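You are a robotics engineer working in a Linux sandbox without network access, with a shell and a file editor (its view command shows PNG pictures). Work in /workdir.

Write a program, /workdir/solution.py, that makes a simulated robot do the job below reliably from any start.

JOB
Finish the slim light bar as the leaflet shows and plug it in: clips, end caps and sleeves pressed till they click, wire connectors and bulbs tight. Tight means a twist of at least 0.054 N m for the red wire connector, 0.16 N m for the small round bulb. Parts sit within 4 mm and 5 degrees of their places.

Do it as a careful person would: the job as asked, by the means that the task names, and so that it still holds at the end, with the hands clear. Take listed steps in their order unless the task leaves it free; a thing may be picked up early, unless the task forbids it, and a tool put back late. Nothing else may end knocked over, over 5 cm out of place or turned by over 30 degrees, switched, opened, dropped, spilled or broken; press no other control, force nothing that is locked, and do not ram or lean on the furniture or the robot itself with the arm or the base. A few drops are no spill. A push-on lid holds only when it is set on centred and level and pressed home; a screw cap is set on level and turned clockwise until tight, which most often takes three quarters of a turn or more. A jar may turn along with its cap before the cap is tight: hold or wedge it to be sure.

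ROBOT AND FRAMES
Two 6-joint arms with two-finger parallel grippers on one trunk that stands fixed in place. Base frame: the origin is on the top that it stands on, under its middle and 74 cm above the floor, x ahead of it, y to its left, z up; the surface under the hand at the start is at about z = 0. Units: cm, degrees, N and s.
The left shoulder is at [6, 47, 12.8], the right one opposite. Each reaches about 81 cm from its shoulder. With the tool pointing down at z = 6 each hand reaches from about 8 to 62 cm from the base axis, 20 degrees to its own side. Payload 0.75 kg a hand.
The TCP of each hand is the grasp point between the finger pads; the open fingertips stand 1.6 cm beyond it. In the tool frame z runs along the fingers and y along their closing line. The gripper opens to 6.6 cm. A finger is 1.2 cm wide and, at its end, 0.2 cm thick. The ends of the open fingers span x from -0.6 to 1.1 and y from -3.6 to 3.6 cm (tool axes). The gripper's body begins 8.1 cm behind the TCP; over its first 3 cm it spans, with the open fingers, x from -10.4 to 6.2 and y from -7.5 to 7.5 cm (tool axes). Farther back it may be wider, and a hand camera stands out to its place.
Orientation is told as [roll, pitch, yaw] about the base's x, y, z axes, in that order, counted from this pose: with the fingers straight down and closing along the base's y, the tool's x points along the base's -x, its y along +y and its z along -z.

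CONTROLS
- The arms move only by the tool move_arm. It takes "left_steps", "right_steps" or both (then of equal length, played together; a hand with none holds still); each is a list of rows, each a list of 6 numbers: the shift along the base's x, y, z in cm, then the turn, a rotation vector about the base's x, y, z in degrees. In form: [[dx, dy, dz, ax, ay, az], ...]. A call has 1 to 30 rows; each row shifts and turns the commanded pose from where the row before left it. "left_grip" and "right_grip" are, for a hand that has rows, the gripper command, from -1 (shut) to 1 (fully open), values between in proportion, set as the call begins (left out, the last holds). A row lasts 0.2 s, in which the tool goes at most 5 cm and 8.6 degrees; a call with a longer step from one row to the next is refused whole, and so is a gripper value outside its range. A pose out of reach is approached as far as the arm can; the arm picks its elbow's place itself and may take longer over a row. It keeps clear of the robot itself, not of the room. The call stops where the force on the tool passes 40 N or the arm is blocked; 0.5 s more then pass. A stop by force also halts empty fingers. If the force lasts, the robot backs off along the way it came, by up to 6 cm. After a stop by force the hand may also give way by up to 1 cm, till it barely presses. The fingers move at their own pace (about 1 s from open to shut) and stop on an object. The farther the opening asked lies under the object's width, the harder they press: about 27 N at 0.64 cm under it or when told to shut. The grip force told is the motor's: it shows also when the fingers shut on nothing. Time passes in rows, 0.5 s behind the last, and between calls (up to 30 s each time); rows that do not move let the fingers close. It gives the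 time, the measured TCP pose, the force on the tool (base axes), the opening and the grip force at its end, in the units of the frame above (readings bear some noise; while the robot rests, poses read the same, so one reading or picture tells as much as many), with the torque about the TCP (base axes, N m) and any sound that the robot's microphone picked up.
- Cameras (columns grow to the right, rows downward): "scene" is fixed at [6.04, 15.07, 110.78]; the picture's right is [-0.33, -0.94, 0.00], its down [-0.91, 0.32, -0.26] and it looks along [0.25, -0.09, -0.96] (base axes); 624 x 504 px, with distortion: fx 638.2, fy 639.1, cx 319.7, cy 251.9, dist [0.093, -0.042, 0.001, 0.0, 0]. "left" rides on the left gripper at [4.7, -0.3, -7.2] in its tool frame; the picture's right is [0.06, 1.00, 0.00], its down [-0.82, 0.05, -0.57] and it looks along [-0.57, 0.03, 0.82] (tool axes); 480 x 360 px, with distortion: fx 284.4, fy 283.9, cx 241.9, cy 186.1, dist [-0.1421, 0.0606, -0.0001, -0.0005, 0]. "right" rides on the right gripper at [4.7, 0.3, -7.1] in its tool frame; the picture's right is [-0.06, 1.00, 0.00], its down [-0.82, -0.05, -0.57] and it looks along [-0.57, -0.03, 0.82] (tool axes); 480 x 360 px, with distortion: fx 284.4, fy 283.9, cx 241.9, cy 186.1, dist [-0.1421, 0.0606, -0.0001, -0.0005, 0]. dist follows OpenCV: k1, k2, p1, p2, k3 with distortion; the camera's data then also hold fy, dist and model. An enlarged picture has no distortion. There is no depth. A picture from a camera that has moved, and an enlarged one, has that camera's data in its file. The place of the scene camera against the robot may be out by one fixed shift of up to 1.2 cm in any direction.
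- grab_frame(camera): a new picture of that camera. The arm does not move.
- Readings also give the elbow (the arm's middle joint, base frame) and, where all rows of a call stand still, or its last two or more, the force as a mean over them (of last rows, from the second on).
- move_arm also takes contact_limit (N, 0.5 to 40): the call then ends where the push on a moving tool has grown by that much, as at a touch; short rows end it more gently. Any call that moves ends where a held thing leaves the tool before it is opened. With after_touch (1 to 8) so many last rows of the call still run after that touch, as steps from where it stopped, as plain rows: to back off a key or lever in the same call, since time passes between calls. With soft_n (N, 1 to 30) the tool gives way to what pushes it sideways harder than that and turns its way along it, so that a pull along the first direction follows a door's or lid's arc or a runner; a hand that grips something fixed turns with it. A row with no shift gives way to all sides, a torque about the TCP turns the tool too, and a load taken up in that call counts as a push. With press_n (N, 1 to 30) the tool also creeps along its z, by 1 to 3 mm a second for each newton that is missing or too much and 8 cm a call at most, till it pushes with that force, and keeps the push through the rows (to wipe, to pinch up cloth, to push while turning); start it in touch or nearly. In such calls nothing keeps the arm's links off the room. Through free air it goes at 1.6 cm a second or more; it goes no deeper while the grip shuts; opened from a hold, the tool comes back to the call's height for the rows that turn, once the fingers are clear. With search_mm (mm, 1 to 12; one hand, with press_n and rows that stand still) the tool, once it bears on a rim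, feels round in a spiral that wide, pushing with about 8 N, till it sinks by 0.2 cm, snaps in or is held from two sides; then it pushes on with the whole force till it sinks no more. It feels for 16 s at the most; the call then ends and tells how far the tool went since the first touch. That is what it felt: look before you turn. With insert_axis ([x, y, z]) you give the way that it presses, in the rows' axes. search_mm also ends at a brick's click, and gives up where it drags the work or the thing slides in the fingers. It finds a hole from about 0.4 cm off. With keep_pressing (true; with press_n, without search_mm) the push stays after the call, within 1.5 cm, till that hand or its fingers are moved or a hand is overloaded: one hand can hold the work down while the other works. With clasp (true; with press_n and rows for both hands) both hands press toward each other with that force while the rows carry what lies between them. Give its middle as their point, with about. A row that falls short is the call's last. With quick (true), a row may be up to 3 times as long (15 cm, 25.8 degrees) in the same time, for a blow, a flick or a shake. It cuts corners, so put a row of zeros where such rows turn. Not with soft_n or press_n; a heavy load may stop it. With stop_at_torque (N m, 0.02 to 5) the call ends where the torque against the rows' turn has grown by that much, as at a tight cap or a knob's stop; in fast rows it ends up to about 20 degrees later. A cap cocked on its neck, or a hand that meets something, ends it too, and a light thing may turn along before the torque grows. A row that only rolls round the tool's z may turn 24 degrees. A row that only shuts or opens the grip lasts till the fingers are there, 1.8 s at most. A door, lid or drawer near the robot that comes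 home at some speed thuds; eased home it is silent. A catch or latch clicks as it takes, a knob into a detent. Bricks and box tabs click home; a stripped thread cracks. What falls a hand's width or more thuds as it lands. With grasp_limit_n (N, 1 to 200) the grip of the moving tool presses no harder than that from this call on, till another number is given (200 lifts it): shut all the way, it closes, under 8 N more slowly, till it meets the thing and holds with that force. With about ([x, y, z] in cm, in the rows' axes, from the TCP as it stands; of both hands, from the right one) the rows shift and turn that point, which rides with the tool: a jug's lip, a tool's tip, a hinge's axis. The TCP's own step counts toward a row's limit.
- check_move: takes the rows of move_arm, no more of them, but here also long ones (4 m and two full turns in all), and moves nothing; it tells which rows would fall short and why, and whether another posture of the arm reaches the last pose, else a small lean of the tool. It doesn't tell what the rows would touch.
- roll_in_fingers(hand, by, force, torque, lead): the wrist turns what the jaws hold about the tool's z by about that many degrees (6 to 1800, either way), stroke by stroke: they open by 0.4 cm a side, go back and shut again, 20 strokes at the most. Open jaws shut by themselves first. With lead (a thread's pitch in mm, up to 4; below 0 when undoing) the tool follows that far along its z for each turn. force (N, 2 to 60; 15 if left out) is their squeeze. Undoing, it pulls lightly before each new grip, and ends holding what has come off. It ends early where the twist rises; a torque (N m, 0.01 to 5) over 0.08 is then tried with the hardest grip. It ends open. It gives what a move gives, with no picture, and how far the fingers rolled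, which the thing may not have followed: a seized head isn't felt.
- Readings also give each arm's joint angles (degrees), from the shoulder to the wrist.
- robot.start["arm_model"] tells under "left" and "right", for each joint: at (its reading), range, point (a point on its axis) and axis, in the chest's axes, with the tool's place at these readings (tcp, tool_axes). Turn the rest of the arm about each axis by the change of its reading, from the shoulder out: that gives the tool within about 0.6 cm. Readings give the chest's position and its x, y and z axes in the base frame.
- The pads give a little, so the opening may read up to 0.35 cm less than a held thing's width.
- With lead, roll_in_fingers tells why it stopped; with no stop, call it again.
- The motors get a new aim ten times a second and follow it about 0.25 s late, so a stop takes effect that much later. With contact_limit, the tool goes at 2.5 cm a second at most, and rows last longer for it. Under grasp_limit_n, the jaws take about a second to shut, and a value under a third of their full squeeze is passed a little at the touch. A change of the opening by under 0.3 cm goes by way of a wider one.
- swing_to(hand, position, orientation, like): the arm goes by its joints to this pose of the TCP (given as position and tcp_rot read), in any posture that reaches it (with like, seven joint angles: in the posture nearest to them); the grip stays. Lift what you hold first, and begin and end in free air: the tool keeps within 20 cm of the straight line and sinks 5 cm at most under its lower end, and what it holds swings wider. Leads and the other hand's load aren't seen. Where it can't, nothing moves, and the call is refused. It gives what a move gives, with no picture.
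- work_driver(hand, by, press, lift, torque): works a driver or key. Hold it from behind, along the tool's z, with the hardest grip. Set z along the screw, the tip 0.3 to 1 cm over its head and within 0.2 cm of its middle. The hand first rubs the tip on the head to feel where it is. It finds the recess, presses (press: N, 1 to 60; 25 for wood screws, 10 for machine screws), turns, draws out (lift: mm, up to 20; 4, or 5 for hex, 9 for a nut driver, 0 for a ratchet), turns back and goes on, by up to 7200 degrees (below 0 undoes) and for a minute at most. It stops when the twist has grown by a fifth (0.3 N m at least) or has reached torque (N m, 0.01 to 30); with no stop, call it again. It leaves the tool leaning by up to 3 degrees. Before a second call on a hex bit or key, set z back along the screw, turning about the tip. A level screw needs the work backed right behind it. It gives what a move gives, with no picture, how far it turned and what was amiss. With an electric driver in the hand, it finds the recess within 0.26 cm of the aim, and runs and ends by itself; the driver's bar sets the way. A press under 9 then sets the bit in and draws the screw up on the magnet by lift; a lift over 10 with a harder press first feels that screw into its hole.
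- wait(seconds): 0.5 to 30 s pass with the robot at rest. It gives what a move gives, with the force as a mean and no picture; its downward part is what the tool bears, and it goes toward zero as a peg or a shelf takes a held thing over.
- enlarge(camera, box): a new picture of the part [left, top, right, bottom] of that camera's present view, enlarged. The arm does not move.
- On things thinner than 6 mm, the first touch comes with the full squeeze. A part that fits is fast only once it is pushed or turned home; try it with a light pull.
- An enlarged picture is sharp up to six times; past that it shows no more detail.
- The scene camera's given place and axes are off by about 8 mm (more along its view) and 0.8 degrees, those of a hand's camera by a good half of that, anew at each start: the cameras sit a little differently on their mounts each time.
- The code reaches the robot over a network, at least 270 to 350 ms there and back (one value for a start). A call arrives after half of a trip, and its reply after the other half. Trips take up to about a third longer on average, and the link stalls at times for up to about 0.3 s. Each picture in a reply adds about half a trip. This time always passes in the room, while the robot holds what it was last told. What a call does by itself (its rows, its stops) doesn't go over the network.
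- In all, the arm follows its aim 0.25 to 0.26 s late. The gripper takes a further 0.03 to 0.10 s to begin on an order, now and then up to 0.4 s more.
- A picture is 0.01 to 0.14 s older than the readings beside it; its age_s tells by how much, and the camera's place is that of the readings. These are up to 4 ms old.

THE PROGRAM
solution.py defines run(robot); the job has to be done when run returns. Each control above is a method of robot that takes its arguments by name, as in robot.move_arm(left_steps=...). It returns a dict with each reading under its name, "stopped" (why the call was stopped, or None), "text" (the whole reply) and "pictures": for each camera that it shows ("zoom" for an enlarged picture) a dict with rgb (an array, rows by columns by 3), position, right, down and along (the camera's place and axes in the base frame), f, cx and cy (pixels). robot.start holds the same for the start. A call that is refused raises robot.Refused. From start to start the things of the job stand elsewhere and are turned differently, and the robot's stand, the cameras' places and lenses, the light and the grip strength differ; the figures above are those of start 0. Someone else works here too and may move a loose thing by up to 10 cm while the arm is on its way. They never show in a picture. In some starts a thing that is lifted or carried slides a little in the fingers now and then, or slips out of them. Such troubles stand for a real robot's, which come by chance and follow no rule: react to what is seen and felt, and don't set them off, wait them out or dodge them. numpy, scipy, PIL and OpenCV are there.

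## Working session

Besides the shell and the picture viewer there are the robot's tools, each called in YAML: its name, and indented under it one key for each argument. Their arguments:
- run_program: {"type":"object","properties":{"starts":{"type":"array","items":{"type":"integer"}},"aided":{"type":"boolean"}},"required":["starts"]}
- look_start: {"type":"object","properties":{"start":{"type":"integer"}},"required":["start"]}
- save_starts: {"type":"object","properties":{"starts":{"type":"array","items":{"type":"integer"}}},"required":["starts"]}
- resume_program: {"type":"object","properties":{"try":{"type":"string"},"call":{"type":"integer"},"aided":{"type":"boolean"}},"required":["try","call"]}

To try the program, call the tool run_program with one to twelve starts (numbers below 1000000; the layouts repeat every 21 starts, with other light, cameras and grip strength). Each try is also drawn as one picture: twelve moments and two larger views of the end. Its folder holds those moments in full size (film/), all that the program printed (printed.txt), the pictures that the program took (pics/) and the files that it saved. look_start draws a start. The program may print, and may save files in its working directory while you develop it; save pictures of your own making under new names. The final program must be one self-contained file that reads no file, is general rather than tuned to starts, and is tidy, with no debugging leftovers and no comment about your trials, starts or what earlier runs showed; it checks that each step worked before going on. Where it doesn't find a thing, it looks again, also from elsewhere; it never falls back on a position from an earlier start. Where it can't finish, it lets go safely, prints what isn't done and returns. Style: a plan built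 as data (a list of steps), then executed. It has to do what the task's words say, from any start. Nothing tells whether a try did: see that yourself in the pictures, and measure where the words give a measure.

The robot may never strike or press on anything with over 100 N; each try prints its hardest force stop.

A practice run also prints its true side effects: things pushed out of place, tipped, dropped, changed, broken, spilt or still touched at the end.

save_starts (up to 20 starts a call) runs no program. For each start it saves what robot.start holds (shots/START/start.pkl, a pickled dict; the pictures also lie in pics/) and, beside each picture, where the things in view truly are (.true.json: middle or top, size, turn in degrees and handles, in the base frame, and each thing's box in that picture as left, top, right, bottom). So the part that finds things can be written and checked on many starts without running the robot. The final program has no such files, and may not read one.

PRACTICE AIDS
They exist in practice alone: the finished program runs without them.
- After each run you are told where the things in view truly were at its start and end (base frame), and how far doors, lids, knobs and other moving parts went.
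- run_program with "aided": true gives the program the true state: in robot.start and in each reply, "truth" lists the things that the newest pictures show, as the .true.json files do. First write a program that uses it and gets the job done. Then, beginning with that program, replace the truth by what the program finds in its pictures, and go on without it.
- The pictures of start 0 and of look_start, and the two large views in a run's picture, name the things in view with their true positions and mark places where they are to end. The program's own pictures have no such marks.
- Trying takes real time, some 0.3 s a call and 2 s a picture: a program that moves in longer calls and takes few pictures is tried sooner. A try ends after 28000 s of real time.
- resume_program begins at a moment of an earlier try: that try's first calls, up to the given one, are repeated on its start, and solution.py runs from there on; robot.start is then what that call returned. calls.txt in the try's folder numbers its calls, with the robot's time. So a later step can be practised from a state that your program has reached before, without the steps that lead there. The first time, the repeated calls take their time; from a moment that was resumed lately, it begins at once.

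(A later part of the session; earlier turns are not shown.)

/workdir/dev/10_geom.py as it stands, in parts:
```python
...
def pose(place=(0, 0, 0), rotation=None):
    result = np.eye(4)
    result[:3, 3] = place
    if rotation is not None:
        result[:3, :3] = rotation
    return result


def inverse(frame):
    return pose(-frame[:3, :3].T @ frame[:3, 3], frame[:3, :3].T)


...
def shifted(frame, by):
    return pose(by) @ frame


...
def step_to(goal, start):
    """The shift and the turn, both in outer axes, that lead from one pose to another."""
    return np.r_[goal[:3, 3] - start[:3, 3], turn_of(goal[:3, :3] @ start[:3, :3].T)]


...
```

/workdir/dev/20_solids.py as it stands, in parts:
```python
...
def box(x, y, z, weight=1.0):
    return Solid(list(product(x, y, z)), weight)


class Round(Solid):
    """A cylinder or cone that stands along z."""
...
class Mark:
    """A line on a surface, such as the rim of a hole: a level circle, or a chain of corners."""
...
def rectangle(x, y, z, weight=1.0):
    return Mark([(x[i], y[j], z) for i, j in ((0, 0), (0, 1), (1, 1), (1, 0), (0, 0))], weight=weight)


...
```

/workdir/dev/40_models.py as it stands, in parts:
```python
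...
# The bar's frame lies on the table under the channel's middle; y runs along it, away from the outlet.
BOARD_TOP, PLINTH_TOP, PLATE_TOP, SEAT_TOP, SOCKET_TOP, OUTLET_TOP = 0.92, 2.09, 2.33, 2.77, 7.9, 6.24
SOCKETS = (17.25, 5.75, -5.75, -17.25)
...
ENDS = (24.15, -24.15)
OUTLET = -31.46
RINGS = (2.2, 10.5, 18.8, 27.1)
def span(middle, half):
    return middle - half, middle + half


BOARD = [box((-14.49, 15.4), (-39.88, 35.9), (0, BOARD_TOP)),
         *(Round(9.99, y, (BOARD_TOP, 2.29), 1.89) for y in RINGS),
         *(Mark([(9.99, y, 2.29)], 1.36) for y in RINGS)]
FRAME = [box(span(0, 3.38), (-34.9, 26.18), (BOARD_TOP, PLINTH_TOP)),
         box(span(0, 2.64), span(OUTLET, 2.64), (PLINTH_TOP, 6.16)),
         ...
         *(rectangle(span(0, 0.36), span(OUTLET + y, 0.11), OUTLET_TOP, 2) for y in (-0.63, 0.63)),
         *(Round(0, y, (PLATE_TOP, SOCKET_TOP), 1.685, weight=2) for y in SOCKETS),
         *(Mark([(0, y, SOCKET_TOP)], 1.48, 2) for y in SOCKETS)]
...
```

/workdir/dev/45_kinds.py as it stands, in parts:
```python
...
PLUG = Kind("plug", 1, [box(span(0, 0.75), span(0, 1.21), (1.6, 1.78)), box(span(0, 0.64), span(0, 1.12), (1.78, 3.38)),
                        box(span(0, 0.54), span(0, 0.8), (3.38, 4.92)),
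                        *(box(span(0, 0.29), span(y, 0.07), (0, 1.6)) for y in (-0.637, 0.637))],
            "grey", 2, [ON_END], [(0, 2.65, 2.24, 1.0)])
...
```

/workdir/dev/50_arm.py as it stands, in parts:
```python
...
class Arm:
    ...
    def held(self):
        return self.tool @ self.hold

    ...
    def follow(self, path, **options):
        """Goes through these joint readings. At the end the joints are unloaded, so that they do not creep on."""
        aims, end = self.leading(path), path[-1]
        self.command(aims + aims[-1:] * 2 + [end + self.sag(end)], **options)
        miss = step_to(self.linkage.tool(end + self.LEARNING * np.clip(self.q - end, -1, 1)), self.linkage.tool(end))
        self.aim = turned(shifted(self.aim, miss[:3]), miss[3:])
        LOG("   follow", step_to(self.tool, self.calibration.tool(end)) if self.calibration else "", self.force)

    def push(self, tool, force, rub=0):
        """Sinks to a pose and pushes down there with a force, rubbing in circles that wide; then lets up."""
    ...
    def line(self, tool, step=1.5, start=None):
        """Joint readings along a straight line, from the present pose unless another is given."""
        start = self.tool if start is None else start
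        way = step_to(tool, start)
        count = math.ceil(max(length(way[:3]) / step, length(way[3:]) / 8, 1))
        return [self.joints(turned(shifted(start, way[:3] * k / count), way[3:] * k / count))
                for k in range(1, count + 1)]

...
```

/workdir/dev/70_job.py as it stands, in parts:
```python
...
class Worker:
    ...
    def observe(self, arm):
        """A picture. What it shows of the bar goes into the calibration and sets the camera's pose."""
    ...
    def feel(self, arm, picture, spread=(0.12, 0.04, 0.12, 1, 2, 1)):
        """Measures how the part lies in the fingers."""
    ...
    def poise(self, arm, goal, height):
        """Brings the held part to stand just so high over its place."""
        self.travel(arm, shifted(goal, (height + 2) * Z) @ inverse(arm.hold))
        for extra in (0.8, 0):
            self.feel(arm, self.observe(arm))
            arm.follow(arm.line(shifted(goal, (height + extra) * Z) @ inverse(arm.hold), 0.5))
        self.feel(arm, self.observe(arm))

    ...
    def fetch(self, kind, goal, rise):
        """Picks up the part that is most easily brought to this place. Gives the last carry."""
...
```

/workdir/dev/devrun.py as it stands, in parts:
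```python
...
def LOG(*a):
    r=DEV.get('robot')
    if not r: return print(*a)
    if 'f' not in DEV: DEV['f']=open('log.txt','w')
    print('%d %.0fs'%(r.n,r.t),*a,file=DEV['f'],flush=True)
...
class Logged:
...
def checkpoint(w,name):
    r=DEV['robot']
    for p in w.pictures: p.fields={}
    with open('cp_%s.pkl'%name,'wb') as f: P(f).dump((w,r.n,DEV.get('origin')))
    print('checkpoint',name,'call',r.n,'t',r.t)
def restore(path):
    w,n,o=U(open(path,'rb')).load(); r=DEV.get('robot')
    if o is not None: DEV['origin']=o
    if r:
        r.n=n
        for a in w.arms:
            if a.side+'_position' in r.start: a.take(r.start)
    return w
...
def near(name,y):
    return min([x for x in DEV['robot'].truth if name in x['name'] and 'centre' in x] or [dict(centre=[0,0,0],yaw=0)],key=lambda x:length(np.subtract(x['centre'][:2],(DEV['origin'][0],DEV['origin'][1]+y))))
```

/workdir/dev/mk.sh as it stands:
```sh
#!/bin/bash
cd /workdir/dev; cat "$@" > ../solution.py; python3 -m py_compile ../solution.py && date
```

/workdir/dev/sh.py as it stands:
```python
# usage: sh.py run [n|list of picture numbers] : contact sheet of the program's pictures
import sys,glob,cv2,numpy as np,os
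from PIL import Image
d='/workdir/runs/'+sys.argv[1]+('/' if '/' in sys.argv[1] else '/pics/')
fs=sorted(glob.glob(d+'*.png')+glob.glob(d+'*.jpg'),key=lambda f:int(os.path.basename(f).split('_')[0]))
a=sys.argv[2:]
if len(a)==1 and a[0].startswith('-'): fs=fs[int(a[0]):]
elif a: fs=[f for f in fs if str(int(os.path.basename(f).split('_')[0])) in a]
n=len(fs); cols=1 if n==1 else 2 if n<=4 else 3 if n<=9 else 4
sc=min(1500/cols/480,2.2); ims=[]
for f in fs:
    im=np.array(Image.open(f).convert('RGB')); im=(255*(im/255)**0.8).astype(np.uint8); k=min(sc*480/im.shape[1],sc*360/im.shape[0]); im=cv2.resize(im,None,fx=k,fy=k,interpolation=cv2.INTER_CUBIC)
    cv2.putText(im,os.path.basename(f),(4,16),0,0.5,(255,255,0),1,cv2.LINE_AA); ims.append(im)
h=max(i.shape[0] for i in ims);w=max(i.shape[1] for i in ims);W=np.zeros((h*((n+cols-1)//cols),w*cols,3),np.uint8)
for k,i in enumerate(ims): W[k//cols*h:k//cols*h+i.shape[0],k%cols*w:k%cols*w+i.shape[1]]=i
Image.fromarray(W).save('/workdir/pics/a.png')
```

View /workdir/pics/a.png

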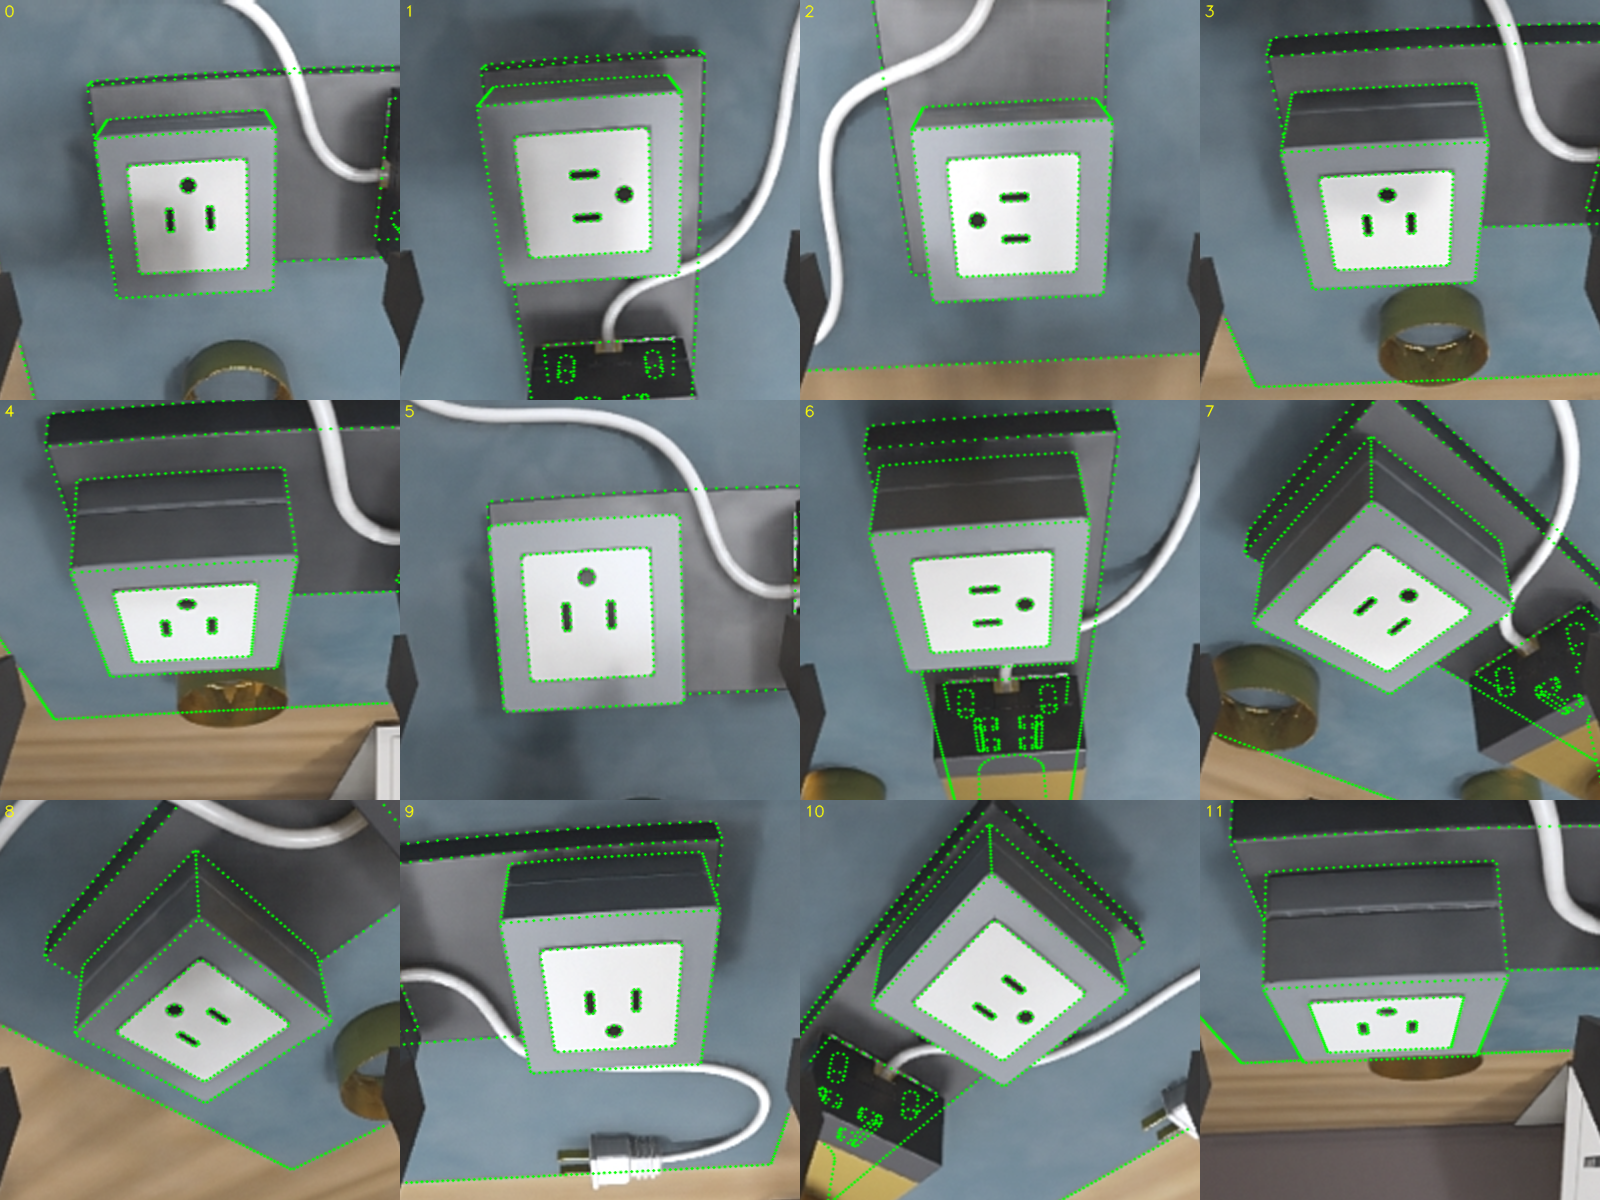

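```bash
cd /workdir/dev; python3 - <<'EOF'
s=open('40_models.py').read()
s=s.replace("7.9, 6.24","7.9, 5.08").replace("OUTLET = -31.46","OUTLET = np.array([0.4, -31.82, OUTLET_TOP])")
s=s.replace("box((-14.49, 15.4), (-39.88, 35.9), (0, BOARD_TOP))","box((-14.46, 15.45), (-39.96, 35.92), (0, BOARD_TOP))")
old=s[s.index("FRAME = ["):s.index("         *(Round(0, y, (PLATE_TOP, SOCKET_TOP)")]
new='''FRAME = [box(span(0, 3.38), (-35, 26.18), (BOARD_TOP, PLINTH_TOP)),
         box(span(OUTLET[0], 2.66), span(OUTLET[1], 2.66), (PLINTH_TOP, OUTLET_TOP)),
         rectangle(span(OUTLET[0], 1.8), span(OUTLET[1], 1.8), OUTLET_TOP, 2),
         Mark([OUTLET - 1.085 * X], 0.22, 2),
         *(rectangle(span(OUTLET[0], 0.385), span(OUTLET[1] + y, 0.115), OUTLET_TOP, 2) for y in (-0.635, 0.635)),
'''
s=s.replace(old,new)
open('40_models.py','w').write(s)
EOF
cat > e14.py <<'EOF'
def run(robot):
    robot=Logged(robot); w=restore('/workdir/runs/028_start0/cp_sleeve.pkl')
    goal=pose(OUTLET-1.6*Z)
    plan=w.fetch(PLUG,goal,2.6); arm=plan.arm
    w.poise(arm,plan.end,2.0); arm.clicked=False; LOG('poised',step_to(arm.held,plan.end),arm.q); checkpoint(w,'plug')
    for f in (1,4,8,14):
        arm.push(plan.end@inverse(arm.hold),f); LOG('push',f,step_to(arm.held,plan.end),arm.force,arm.clicked)
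        w.feel(arm,w.observe(arm),(0.3,0.04,0.3,1,6,1)); LOG('felt',step_to(arm.held,plan.end))
        if abs(step_to(arm.held,plan.end)[4])>8: break
    LOG(near('plug',OUTLET[1]))
EOF
./mk.sh [0-9]*.py devrun.py e14.py
```

```text
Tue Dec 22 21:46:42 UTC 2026
```

resume_program:
  try: "028_start0"
  call: 194
  aided: true

```text
start 0: the program ran to its end; ended at 488 s after 24 calls; force stops 0; side effects: vb plug is still touched; vb cord is still touched; picture: runs/031_start0/film.png
truly, at the start (base frame, cm): brass cover middle [22.2, 0.8, 2.2], turned 91.0 degrees; yellow cord clip middle [18.5, 34.2, 1.0], turned 158.0 degrees; red wire connector middle [15.9, 13.4, 1.2], turned -175.0 degrees; black end cap middle [42.7, 33.4, 2.7], turned 101.0 degrees; yellow cord clip middle [30.3, 26.0, 1.9], turned -90.0 degrees; red wire connector middle [29.8, 23.0, 2.1], turned 94.0 degrees; brass sleeve middle [48.2, -7.4, 2.0], turned -109.0 degrees; small round bulb middle [43.3, 40.5, 4.0], turned -109.0 degrees; brass sleeve middle [45.8, -15.2, 2.0], turned -90.0 degrees; small round bulb middle [48.0, 23.2, 4.9], turned -160.0 degrees; brass sleeve middle [45.8, -23.5, 2.0], turned -90.0 degrees; small round bulb middle [46.7, 14.3, 4.9], turned 106.0 degrees; brass sleeve middle [45.8, -31.8, 2.0], turned -90.0 degrees; small round bulb middle [49.2, 5.2, 4.9], turned -11.0 degrees; light bar plug middle [23.6, -32.9, 1.7], turned 180.0 degrees; light bar kit board middle [36.3, -3.5, 1.2], turned -90.0 degrees
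truly, at the end (base frame, cm): brass cover middle [35.7, -1.6, 3.9], turned 90.0 degrees; red wire connector middle [15.9, 13.4, 1.2], turned -175.0 degrees; black end cap middle [35.8, 22.7, 4.1], turned 90.0 degrees; red wire connector middle [29.8, 23.0, 2.1], turned 94.0 degrees; black end cap middle [35.8, -25.6, 4.1], turned 91.0 degrees; brass sleeve middle [48.2, -7.4, 2.0], turned -109.0 degrees; small round bulb middle [43.3, 40.5, 4.0], turned -109.0 degrees; brass sleeve middle [45.8, -15.2, 2.0], turned -90.0 degrees; small round bulb middle [48.0, 23.2, 4.9], turned -160.0 degrees; brass sleeve middle [35.8, -18.7, 6.9], turned -75.0 degrees; small round bulb middle [46.7, 14.3, 4.9], turned 106.0 degrees; brass sleeve middle [45.8, -31.8, 2.0], turned -90.0 degrees; small round bulb middle [49.2, 5.2, 4.9], turned -11.0 degrees; light bar plug middle [35.8, -33.1, 7.6], turned -90.0 degrees; light bar cord middle [34.4, -30.6, 6.9]; yellow t-shirt middle [30.0, -57.8, 3.5], its own corners (two of the hem, then the upper outer ends) [[27.4, -53.6, 0.1], [31.1, -57.6, 0.1], [27.3, -69.1, 0.1], [26.4, -60.8, 0.1]], the middle of its top edge [27.9, -60.9, 5.8], 16% lying open
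checkpoint plug call 210 t 469.5
```

```bash
cd /workdir/dev; cat ../runs/031_start0/log.txt; python3 sh.py 031_start0/ov -12
```

```text
194 0s route plug [-12.21 -31.89   1.67] [(np.float64(11.186053441761015), ('right', array([ -1.  ,   0.  ,   3.49,   0.  , 130.  ,   0.  ])))]
196 441s    follow [ 0.06  0.17  0.22  0.61  0.19 -0.44] [-2.1 -1.  -0.8]
197 441s    bar 0.78/155/0.7 [-0.03 -0.    0.04 -0.05 -0.02  0.08]
197 441s    sight 0.66 [-0.03 -0.05  0.01  0.1   0.02  1.34] true-est [-0.03  0.03  0.02] yaw 180.0/54.7 tilt 90.0/90.1
198 444s    follow [-0.12  0.16  0.03  0.21  0.66 -0.36] [-1.8  0.3 -2.8]
199 444s    bar 0.91/77/0.4 [ 0.03 -0.01  0.01 -0.   -0.04  0.01]
199 444s    sight 0.59 [ 0.07  0.02  0.02  0.02 -0.08 -2.23] true-est [-0.    0.01  0.01] yaw 180.0/30.8 tilt 90.0/90.1
200 447s    follow [ 0.13  0.04  0.1   0.05 -0.1  -0.05] [ 2.3 -2.6 -2.4]
201 450s    follow [-0.14 -0.12  0.11 -0.01  0.62 -0.3 ] [ 2.7  0.6 -4.7]
202 452s    gripped 2.22 26.7 [-0.12 -0.12  0.12  0.06  0.3  -0.06]
203 454s    follow [-0.01 -0.04  0.13 -0.04  0.11 -0.25] [ 2.9  0.5 -2.7]
205 463s    follow [ 0.07 -0.29 -0.04 -0.87 -0.77  0.36] [ 0.7 -0.7 -1.7]
206 463s    bar 0.82/205/0.9 [ 0.   -0.04  0.04 -0.   -0.17 -0.01]
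206 463s    feel 0.72/129/0.8 [-0.    0.01  0.06 -0.08  0.11  0.53] true-est [0.06 0.06 0.07] yaw -90.0/0.1 tilt 1.0/0.9
207 466s    follow [ 0.08 -0.12 -0.03 -0.83 -0.52  0.63] [ 0.4 -1.1 -1.3]
208 466s    bar 0.78/259/0.8 [ 0.02  0.02  0.05  0.07 -0.06 -0.03]
208 466s    feel 0.70/124/0.4 [-0.03 -0.    0.04  0.09 -0.42  0.16] true-est [-0.04  0.03  0.03] yaw -90.0/0.4 tilt 1.0/1.2
209 470s    follow [ 0.11 -0.07  0.02 -0.67 -0.42  0.57] [ 1.2 -1.5 -3.7]
210 470s    bar 0.74/259/0.7 [-0.03 -0.02 -0.03 -0.07  0.06  0.01]
210 470s    feel 0.70/122/0.2 [ 0.02 -0.   -0.02 -0.02  0.32 -0.04] true-est [0.02 0.11 0.07] yaw -90.0/0.6 tilt 1.0/0.8
210 470s poised [ 0.08 -0.12  1.99 -0.76 -0.04  0.61] [ 44.69 -13.62 149.14 -84.64  33.72 113.66]
211 474s push 1 [ 0.8   0.06  1.62  0.67 -2.84  0.25] [-8.9 -6.8 19.6] False
212 474s    bar 0.74/279/0.5 [-0.03  0.01 -0.01  0.   -0.05  0.05]
212 474s    feel 0.68/118/0.6 [ 0.06 -0.01 -0.04  0.01  2.53 -0.23] true-est [0.01 0.08 0.07] yaw -90.0/0.4 tilt 1.0/0.6
212 474s felt [ 0.71  0.06  1.59  0.47 -0.36  0.42]
213 478s push 4 [ 0.84  0.22  1.59  0.68 -2.89  0.17] [ 3.7 -6.7 12. ] False
214 478s    bar 0.75/278/0.5 [-0.01 -0.01  0.02 -0.04  0.04  0.04]
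214 478s    feel 0.70/123/0.3 [ 0.    0.01 -0.   -0.13  0.32 -0.18] true-est [-0.02  0.03  0.06] yaw -90.0/0.4 tilt 4.0/2.6
214 478s felt [ 0.83  0.22  1.6   0.57 -2.53  0.42]
215 483s push 8 [ 0.79  0.34  1.58  0.4  -2.92  0.75] [3.3 1.5 7.7] False
216 483s    bar 0.75/276/0.3 [ 0.01 -0.01  0.01 -0.01  0.03  0.  ]
216 483s    feel 0.70/122/0.2 [-0.03 -0.01  0.01  0.04 -0.82 -0.11] true-est [0.03 0.12 0.05] yaw -90.0/0.8 tilt 4.0/3.7
216 483s felt [ 0.83  0.31  1.61  0.28 -3.71  0.78]
217 487s push 14 [ 0.07  0.15  0.35  0.38 -0.83  0.41] [-0.4 -0.4  1.2] False
218 487s    bar 0.77/249/0.7 [-0.01 -0.02  0.02 -0.1  -0.1   0.  ]
218 487s    feel 0.33/61/0.8 [ 0.19 -0.03 -0.25  0.25  1.96 -0.19] true-est [-0.2   0.12  1.29] yaw -90.0/0.3 tilt 42.0/1.0
218 487s felt [-0.25  0.1   0.37 -0.02  1.02  0.34]
218 487s {'name': 'light bar plug', 'centre': [35.8, -33.1, 7.6], 'size': [2.3, 1.5, 5.0], 'yaw': -90.0, 'tilt': 42, 'foot_top_z': [5.2, 9.9]}
```

```bash
cd /workdir/dev; cat > e16.py <<'EOF'
def run(robot):
    robot=Logged(robot); w=restore('/workdir/runs/031_start0/cp_plug.pkl'); arm=w.arms[1]
    goal=pose(OUTLET-1.6*Z)
    for h in (1.9,1.8,1.7,1.6,1.45,1.3):
        arm.follow(arm.line(shifted(goal,h*Z)@inverse(arm.hold),0.1))
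        w.feel(arm,w.observe(arm)); LOG(h,'felt',step_to(arm.held,goal),arm.q)
    for f in (3,6,10,14):
        h=max(arm.held[2,3]-goal[2,3]-0.3,0)
        arm.push(shifted(goal,h*Z)@inverse(arm.hold),f); LOG('push',f,step_to(arm.held,goal),arm.force,arm.clicked)
        w.feel(arm,w.observe(arm),(0.3,0.04,0.3,1,6,1)); LOG('felt',step_to(arm.held,goal))
        if abs(step_to(arm.held,goal)[4])>8: break
    LOG(near('plug',OUTLET[1]))
EOF
./mk.sh [0-9]*.py devrun.py e16.py
```

```text
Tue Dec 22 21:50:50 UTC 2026
```

resume_program:
  try: "031_start0"
  call: 210
  aided: true

```text
start 0: the program ran to its end; ended at 503 s after 20 calls; force stops 0; side effects: vb plug is still touched; vb cord is still touched; picture: runs/032_start0/film.png
truly, at the start (base frame, cm): brass cover middle [22.2, 0.8, 2.2], turned 91.0 degrees; yellow cord clip middle [18.5, 34.2, 1.0], turned 158.0 degrees; red wire connector middle [15.9, 13.4, 1.2], turned -175.0 degrees; black end cap middle [42.7, 33.4, 2.7], turned 101.0 degrees; yellow cord clip middle [30.3, 26.0, 1.9], turned -90.0 degrees; red wire connector middle [29.8, 23.0, 2.1], turned 94.0 degrees; brass sleeve middle [48.2, -7.4, 2.0], turned -109.0 degrees; small round bulb middle [43.3, 40.5, 4.0], turned -109.0 degrees; brass sleeve middle [45.8, -15.2, 2.0], turned -90.0 degrees; small round bulb middle [48.0, 23.2, 4.9], turned -160.0 degrees; brass sleeve middle [45.8, -23.5, 2.0], turned -90.0 degrees; small round bulb middle [46.7, 14.3, 4.9], turned 106.0 degrees; brass sleeve middle [45.8, -31.8, 2.0], turned -90.0 degrees; small round bulb middle [49.2, 5.2, 4.9], turned -11.0 degrees; light bar plug middle [23.6, -32.9, 1.7], turned 180.0 degrees; light bar kit board middle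 [36.3, -3.5, 1.2], turned -90.0 degrees
truly, at the end (base frame, cm): brass cover middle [35.7, -1.6, 3.9], turned 90.0 degrees; red wire connector middle [15.9, 13.4, 1.2], turned -175.0 degrees; black end cap middle [35.8, 22.7, 4.1], turned 90.0 degrees; red wire connector middle [29.8, 23.0, 2.1], turned 94.0 degrees; black end cap middle [35.8, -25.6, 4.1], turned 91.0 degrees; brass sleeve middle [48.2, -7.4, 2.0], turned -109.0 degrees; small round bulb middle [43.3, 40.5, 4.0], turned -109.0 degrees; brass sleeve middle [45.8, -15.2, 2.0], turned -90.0 degrees; small round bulb middle [48.0, 23.2, 4.9], turned -160.0 degrees; brass sleeve middle [35.8, -18.7, 6.9], turned -75.0 degrees; small round bulb middle [46.7, 14.3, 4.9], turned 106.0 degrees; brass sleeve middle [45.8, -31.8, 2.0], turned -90.0 degrees; small round bulb middle [49.2, 5.2, 4.9], turned -11.0 degrees; light bar plug middle [36.3, -33.3, 6.0], turned -90.0 degrees; light bar cord middle [35.9, -30.8, 6.4]; yellow t-shirt middle [30.0, -57.8, 3.5], its own corners (two of the hem, then the upper outer ends) [[27.4, -53.6, 0.1], [31.1, -57.6, 0.1], [27.3, -69.1, 0.1], [26.4, -60.8, 0.1]], the middle of its top edge [27.9, -60.9, 5.8], 16% lying open
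```

```bash
cd /workdir/dev; grep -v ' bar ' ../runs/032_start0/log.txt; python3 sh.py 032_start0 -9
```

```text
211 472s    follow [ 0.14  0.07  0.16 -0.2  -0.6   0.48] [-0.4  2.9 -1.7]
212 472s    feel 0.67/115/0.2 [-0.   -0.01  0.   -0.   -0.11 -0.06] true-est [0.03 0.06 0.08] yaw -90.0/0.5 tilt 1.0/0.8
212 472s 1.9 felt [ 0.2   0.05  2.08 -0.28 -0.72  0.5 ] [ 44.97 -13.47 149.2  -85.94  33.88 115.55]
213 476s    follow [ 0.1   0.05  0.16 -0.16 -0.52  0.46] [1.2 2.4 0.1]
214 476s    feel 0.68/118/0.2 [ 0.02 -0.   -0.02 -0.01  0.32 -0.03] true-est [0.02 0.03 0.  ] yaw -90.0/0.5 tilt 1.0/0.3
214 476s 1.8 felt [ 0.09  0.08  1.96 -0.2  -0.19  0.48] [ 44.93 -13.4  149.28 -85.89  33.71 115.69]
215 479s    follow [ 0.04  0.05  0.1  -0.16 -0.27  0.14] [ 1.7 -1.4 -1. ]
216 479s    feel 0.68/118/0.1 [-0.01 -0.    0.01  0.01 -0.07 -0.02] true-est [0.04 0.08 0.05] yaw -90.0/0.2 tilt 1.0/0.4
216 479s 1.7 felt [ 0.08  0.03  1.81 -0.13 -0.33  0.17] [ 45.12 -13.05 149.44 -86.49  34.04 116.84]
217 482s    follow [-0.01 -0.08 -0.01  0.18  0.06  0.06] [ 1.5  0.3 -3.8]
218 482s    feel 0.69/119/0.2 [-0.    0.01  0.   -0.11  0.07  0.09] true-est [0.01 0.09 0.  ] yaw -90.0/0.1 tilt 0.0/0.3
218 482s 1.6 felt [-0.02 -0.06  1.56  0.3   0.12  0.09] [ 44.76 -13.02 149.71 -86.62  33.49 117.19]
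219 485s    follow [ 0.06  0.09  0.22  0.16 -0.35 -0.18] [ 1.5 -0.8  1.6]
220 485s    feel 0.68/117/0.1 [ 0.   -0.01  0.    0.04 -0.05 -0.06] true-est [0.01 0.04 0.05] yaw -90.0/-0.1 tilt 1.0/0.4
220 485s 1.45 felt [ 0.1   0.08  1.71  0.08 -0.36 -0.13] [ 45.36 -12.66 149.41 -86.87  34.38 117.88]
221 488s    follow [ 0.14  0.1   0.32 -0.04 -0.68  0.49] [2.3 1.2 0.9]
222 488s    feel 0.68/118/0.0 [ 0.   -0.   -0.    0.01  0.03  0.01] true-est [0.07 0.03 0.04] yaw -90.0/0.4 tilt 1.0/0.7
222 488s 1.3 felt [ 0.16  0.08  1.62 -0.11 -0.65  0.42] [ 45.13 -12.48 149.72 -88.6   33.97 118.96]
223 492s push 3 [ 0.1   0.04  1.61 -0.1  -0.35  0.24] [ 3.9 -1.2  0.5] False
224 492s    feel 0.66/114/0.1 [-0.    0.    0.01 -0.04 -0.02  0.03] true-est [0.   0.07 0.05] yaw -90.0/0.2 tilt 1.0/0.4
224 492s felt [ 0.11  0.05  1.61 -0.01 -0.4   0.24]
225 495s push 6 [-0.14 -0.01  1.09 -0.27  0.48  0.24] [-1.1  3.5 -4.2] False
226 495s    feel 0.59/106/0.6 [ 0.1   0.   -0.2   0.04  1.64  0.25] true-est [0.14 0.12 0.01] yaw -90.0/0.0 tilt 1.0/2.1
226 495s felt [-0.33 -0.    1.16 -0.11  2.14  0.04]
227 499s push 10 [-0.18  0.01  0.56  0.3   0.71 -0.36] [ 4.3 -1.1 -4.7] False
228 499s    feel 0.53/110/1.3 [ 0.29  0.03 -0.43 -0.16  5.48  0.18] true-est [ 0.47  0.01 -0.07] yaw -90.0/-0.4 tilt 1.0/6.1
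228 499s felt [-0.73  0.03  0.64  0.42  6.08 -0.39]
229 503s       >> move_arm {'heard': 'snap'}
229 503s push 14 [-0.38  0.04  0.14  0.84  0.86 -0.21] [-7.4 -4.6  3.7] True
230 503s    feel 0.49/95/0.5 [-0.03 -0.   -0.11 -0.04 -0.84 -0.13] true-est [ 0.59  0.   -0.14] yaw -90.0/-0.0 tilt 2.0/0.7
230 503s felt [-0.5   0.05  0.2   0.73  0.04 -0.02]
```

View /workdir/pics/a.png

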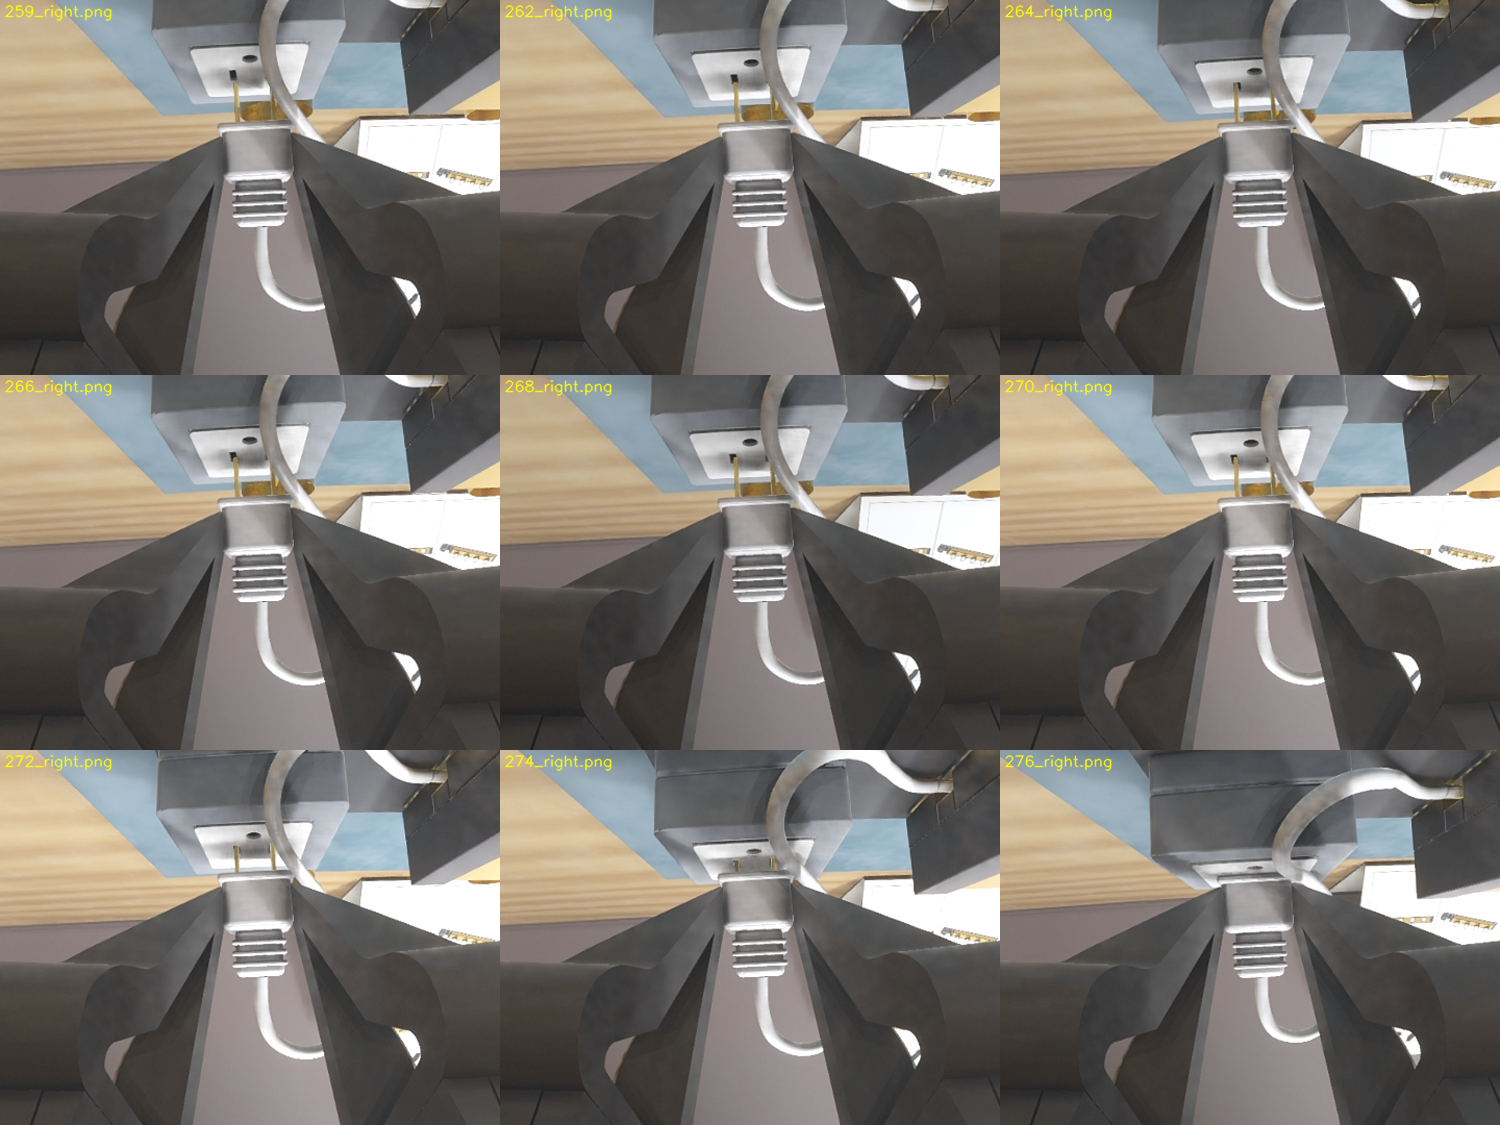

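```bash
cd /workdir/runs; grep -h -E "push|heard|end \[" 02[0-1]_start0/log.txt 028_start0/log.txt | cut -c1-200; for r in 022 023 024 025 026 027; do echo == $r; grep -h -E "stroke|test|grip |heard" ${r}_start0/log.txt | cut -c1-150 | head -30; done; cat ../dev/t14.py
```

```text
44 108s push 4 [-0.05 -0.03  0.13 -0.01  0.04  0.05] [ 3.7 -6.3  0.7] False true-est [0.05 0.13 0.19] yaw 90.0/-180.0 tilt 0.0/0.0
45 110s push 10 [-0.06  0.01  0.   -0.01  0.04 -0.06] [ 3.5 -4.9 -1.9] False true-est [-0.04  0.09  0.22] yaw 90.0/179.9 tilt 0.0/0.0
46 113s push 14 [-0.04  0.03 -0.05 -0.01  0.04 -0.16] [-8.  13.2 -5.5] False true-est [0.04 0.07 0.17] yaw 90.0/179.8 tilt 0.0/0.0
47 116s       >> move_arm {'stopped': 'stopped in row 8 (left hand): the force on the tool passed its limit at 40 N (the readings are from after the stop); the commanded pose is now the measured one',
47 116s push 18 [-0.02 -0.03 -0.19 -0.01 -0.06 -0.06] [ 4.7 -7.9  2.6] True true-est [0.02 0.03 0.21] yaw 90.0/179.9 tilt 0.0/0.1
48 116s end [-0.   -0.04 -0.16 -0.09 -0.17 -0.15]
44 108s       >> move_arm {'heard': 'snap'}
44 108s push 4 [ 0.03 -0.05 -0.08 -0.04 -0.01  0.23] [-1.4  2.5 -2.6] True true-est [-0.03  0.05  0.1 ] yaw 89.0/-179.8 tilt 2.0/0.0
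45 108s end [ 0.04 -0.05 -0.09  0.22 -0.12  0.03]
109 253s       >> move_arm {'heard': 'snap'}
109 253s push 4 [ 0.01  0.04 -0.05  0.19  0.11 -0.17] [-2.8 -2.  -5.5] True true-est [-0.02 -0.03  0.07] yaw -90.0/-0.2 tilt 2.0/0.2
110 253s end [ 0.01  0.03 -0.02  0.21  0.11 -0.31]
129 296s push 4 [-0.06  0.02 -0.04 -0.16  0.03  0.07] [ 1.7 -2.6 -1. ] False true-est [-0.04  0.02  0.11] yaw 90.0/-179.9 tilt 1.0/0.2
130 298s       >> move_arm {'heard': 'snap'}
130 298s push 10 [ 0.01 -0.01 -0.13 -0.16  0.13 -0.03] [ 2.  -2.4 -4.7] True true-est [-0.01  0.05  0.1 ] yaw 90.0/180.0 tilt 0.0/0.2
131 298s end [ 0.01 -0.04 -0.12 -0.67  0.22  0.  ]
150 341s       >> move_arm {'heard': 'snap'}
150 341s push 4 [-0.   -0.   -0.13  0.18  0.13  0.28] [-4.5 -2.  -4.4] True true-est [0.   0.06 0.1 ] yaw 91.0/0.3 tilt 0.0/0.2
151 341s end [ 0.01 -0.04 -0.14 -1.02 -0.19  0.17]
169 383s push 3 [ 0.07 -0.09 -0.13 -0.09  0.22  0.09] [ -8.1 -10.8  -6.4] False true-est [ 0.03 -0.02 -0.1 ] yaw 90.0/0.1 tilt 1.0/0.2
170 385s push 10 [ 0.03 -0.1  -0.21 -0.2   0.03  0.09] [ -5.4 -10.5  -6.5] False true-est [-0.03 -0.01 -0.02] yaw 90.0/0.1 tilt 0.0/0.2
171 388s push 16 [-0.14 -0.11 -0.33 -0.29  0.43  0.18] [ 0.5  0.2 -4.3] False true-est [0.02 0.   0.2 ] yaw 90.0/0.2 tilt 0.0/0.5
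172 388s end [-0.06 -0.1  -0.14  0.   -0.44 -0.05]
190 426s       >> move_arm {'heard': 'snap'}
190 426s push 4 [ 0.02  0.05 -0.24  0.06  0.1  -0.03] [ 1.3  0.4 -6.2] True true-est [-0.03 -0.    0.12] yaw -75.0/45.0 tilt 0.0/0.1
191 426s end [ 0.    0.02 -0.22 -0.21 -0.03  0.01]
== 022
132 311s       >> roll_in_fingers {'stopped': 'the twist at the wrist rose to the torque asked for', 'fingers rolled': 26.0, 'strokes': 2}
== 023
130 308s       >> roll_in_fingers {'stopped': 'the twist at the wrist rose to the torque asked for', 'fingers rolled': 45.0, 'strokes': 2}
130 308s roll [ -0.04  -0.     0.04   0.63   0.65 -69.82] [-2.01  1.89 -0.08] [0.09, -0.02, -0.07] 2.13 fingers rolled: 45.0 | strokes: 2 | stopped: t
132 327s       >> roll_in_fingers {'stopped': 'the twist at the wrist rose to the torque asked for', 'fingers rolled': 21.0, 'strokes': 2}
132 327s roll [  -0.     -0.01    0.02    1.47    1.68 -140.21] [ 3.27 -4.67  1.68] [0.13, 0.03, 0.02] 2.25 fingers rolled: 21.0 | strokes: 2 | stoppe
134 356s       >> roll_in_fingers {'stopped': 'the arm has no room for the strokes', 'fingers rolled': 3.0, 'strokes': 3}
134 356s roll [  -0.02    0.1    -0.02    2.45    3.11 -168.09] [ 5.4 -0.1  2. ] [0.16, 0.27, 0.05] 1.25 fingers rolled: 3.0 | strokes: 3 | stopped: t
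136 381s       >> roll_in_fingers {'stopped': 'the arm has no room for the strokes', 'fingers rolled': 3.0, 'strokes': 3}
136 381s roll [   0.03    0.06    0.01    3.77    3.87 -168.76] [0.3 4.1 0.8] [-0.15, -0.03, 0.03] 1.25 fingers rolled: 3.0 | strokes: 3 | stopped: th
138 411s       >> roll_in_fingers {'stopped': 'the arm has no room for the strokes', 'fingers rolled': 3.0, 'strokes': 3}
138 411s roll [   0.02    0.05    0.12    3.65    3.79 -168.66] [-2.6  5.4  0. ] [-0.31, -0.12, 0.04] 1.25 fingers rolled: 3.0 | strokes: 3 | stopped:
== 024
== 025
133 305s grip 1.34 7.7 [ 0.04 -0.03  0.06]
153 346s grip 1.32 7.3 [ 0.03 -0.   -0.1 ]
173 387s grip 1.36 7.2 [ 0.01 -0.02 -0.09]
193 429s grip 1.35 6.7 [-0.04 -0.08 -0.08]
== 026
== 027
133 304s grip 1.27 12.7 [0.02 0.03 0.04]
136 314s stroke 118.0 0.06 1.24 [ 0.02  0.02 -0.07] [35.8, 10.0, 4.5] 169.0
140 327s grip 1.26 13.1 [-0.02 -0.13 -0.04]
143 340s stroke 118.0 0.062 1.25 [ 0.16  0.02 -0.21] [35.8, 10.0, 4.4] -55.0
147 353s grip 1.3 16.3 [-0.01 -0.07 -0.06]
150 366s stroke 118.0 0.033 1.24 [ 0.12  0.02 -0.2 ] [35.8, 10.0, 4.2] 77.0
154 378s grip 1.27 15.6 [ 0.02 -0.01  0.01]
157 391s stroke 80.0 -0.008 0.01 [ 0.92  1.07 -0.16] [35.8, 10.0, 4.2] 51.0
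160 396s test 85.0 0.0 0.01 [ 0.89  0.99 -0.19] [35.8, 10.0, 4.2] 51.0
163 400s test 91.0 0.05 0.01 [ 0.96  0.93 -0.19] [35.7, 9.9, 4.2] 51.0
167 413s grip 1.31 15.8 [ 0.02  0.06 -0.52]
170 428s stroke 116.0 0.024 0.0 [ 1.36  0.43 -0.26] [35.7, 10.0, 4.2] 52.0
173 432s test 122.0 0.079 0.0 [ 1.26  0.4  -0.31] [35.6, 10.0, 4.2] 52.0
176 437s test 127.0 0.152 0.0 [ 1.25  0.4  -0.32] [35.6, 10.0, 4.2] 52.0
199 492s grip 4.96 9.7 [ 0.07 -0.02 -0.23]
202 502s stroke 39.0 -0.068 4.9 [-0.14  0.02 -0.58] [35.6, 15.8, 10.0] 66.0
205 507s test 44.0 0.034 4.9 [-0.14  0.03 -0.59] [35.6, 15.8, 10.0] 60.0
208 512s test 49.0 0.054 4.9 [-0.14  0.03 -0.6 ] [35.6, 15.8, 10.0] 55.0
212 524s grip 5.03 10.0 [-0.11  0.   -0.02]
215 533s stroke 118.0 0.053 5.03 [-0.14  0.02 -0.26] [35.6, 15.8, 9.8] -180.0
219 547s grip 5.05 10.6 [-0.15 -0.02 -0.02]
222 559s stroke 117.0 0.088 5.03 [-0.08  0.03 -0.29] [35.6, 15.8, 9.5] -53.0
226 572s grip 5.02 10.9 [-0.11  0.01 -0.07]
229 584s stroke 116.0 0.5 4.39 [ 1.13  0.6  -0.61] [35.3, 15.8, 9.5] -152.0
233 596s grip 5.05 10.0 [-0.23  0.05 -0.07]
236 608s stroke 116.0 0.385 4.74 [ 0.3   0.26 -0.77] [35.5, 15.8, 9.4] -152.0
240 621s grip 5.02 10.2 [-0.21  0.09 -0.09]
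243 633s stroke 117.0 0.524 4.77 [ 0.22  0.26 -0.75] [35.5, 15.8, 9.4] -152.0
247 646s grip 5.03 10.7 [-0.25  0.06 -0.01]
250 658s stroke 116.0 0.374 4.8 [ 0.19  0.21 -0.7 ] [35.5, 15.8, 9.4] -152.0
exec(open('dv.py').read())
rows=pickle.load(open('lag.pkl','rb'))
st=pickle.load(open('../shots/0/start.pkl','rb')); K=Linkage(st['arm_model']['left'],np.array(st['chest position']))
nk=rows[-1]['k']+1; Wt=1/np.array([.1,.1,.15,.45,.45,.3])
def fit(feat,sel,name):
    A=[];y=[]
    for r in filter(sel,rows):
        J=K.slopes(r['q']); 
        if r['k']%2: pass
        F=feat(r); M=np.zeros((6,len(F)+3*nk))
        for i,(j,v) in enumerate(F): M[:,i]=J[:,j]*v
        M[:3,len(F)+3*r['k']:len(F)+3*r['k']+3]=-np.eye(3)
        A.append(M*Wt[:,None]); y.append(J@r['lag']*Wt)
    A=np.vstack(A);y=np.concatenate(y); x=np.linalg.lstsq(A,y,rcond=None)[0]; res=(y-A@x).reshape(-1,6)/Wt
    print(name,len(res),[(j,round(float(v),2)) for (j,_),v in zip(F,x)],'res',res.std(0)); print(x[len(F):].reshape(-1,3)[:4].ravel())
def S(r):
    q=r['q']; return np.sin(np.radians([q[1]+11.3,q[1]+q[2],q[1]+q[2]+q[4]]))
def f1(r):
    s=S(r); w=r['way']; return [(0,w[0]),(1,r['tau'][1]),(1,s[0]),(1,s[1]),(2,r['tau'][2]),(2,s[1]),(3,w[3]),(4,w[4]),(5,w[5]),(4,s[2]),(3,math.sin(math.radians(r["q"][5]))),(4,math.cos(math.radians(r["q"][5]))),(3,math.sin(math.radians(r["q"][3]))),(3,1),(4,1),(3,1-2*(r["k"]%2))]
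def f2(r):
    s=S(r); w=r['way']; return [(0,w[0]),(1,w[1]),(1,w[1]*s[0]),(1,s[0]),(1,s[1]),(2,w[2]),(2,s[1]),(4,w[4]),(5,w[5]),(4,s[2]),(3,math.sin(math.radians(r["q"][5]))),(4,math.cos(math.radians(r["q"][5]))),(3,math.sin(math.radians(r["q"][3]))),(3,1),(4,1),(3,1-2*(r["k"]%2))]
fit(f1,lambda r:True,'tau'); fit(f2,lambda r:min(abs(r['d'][1:3]))>3,'way')
A=np.array([[r['way'][1],r['way'][1]*S(r)[0],S(r)[0],1,r['tau'][1]] for r in rows if abs(r['d'][1])>3]); print(np.linalg.lstsq(A[:,:4],A[:,4],rcond=None)[0])
A=np.array([[r['way'][2],1,r['tau'][2]] for r in rows if abs(r['d'][2])>3]); print(np.linalg.lstsq(A[:,:2],A[:,2],rcond=None)[0])
```

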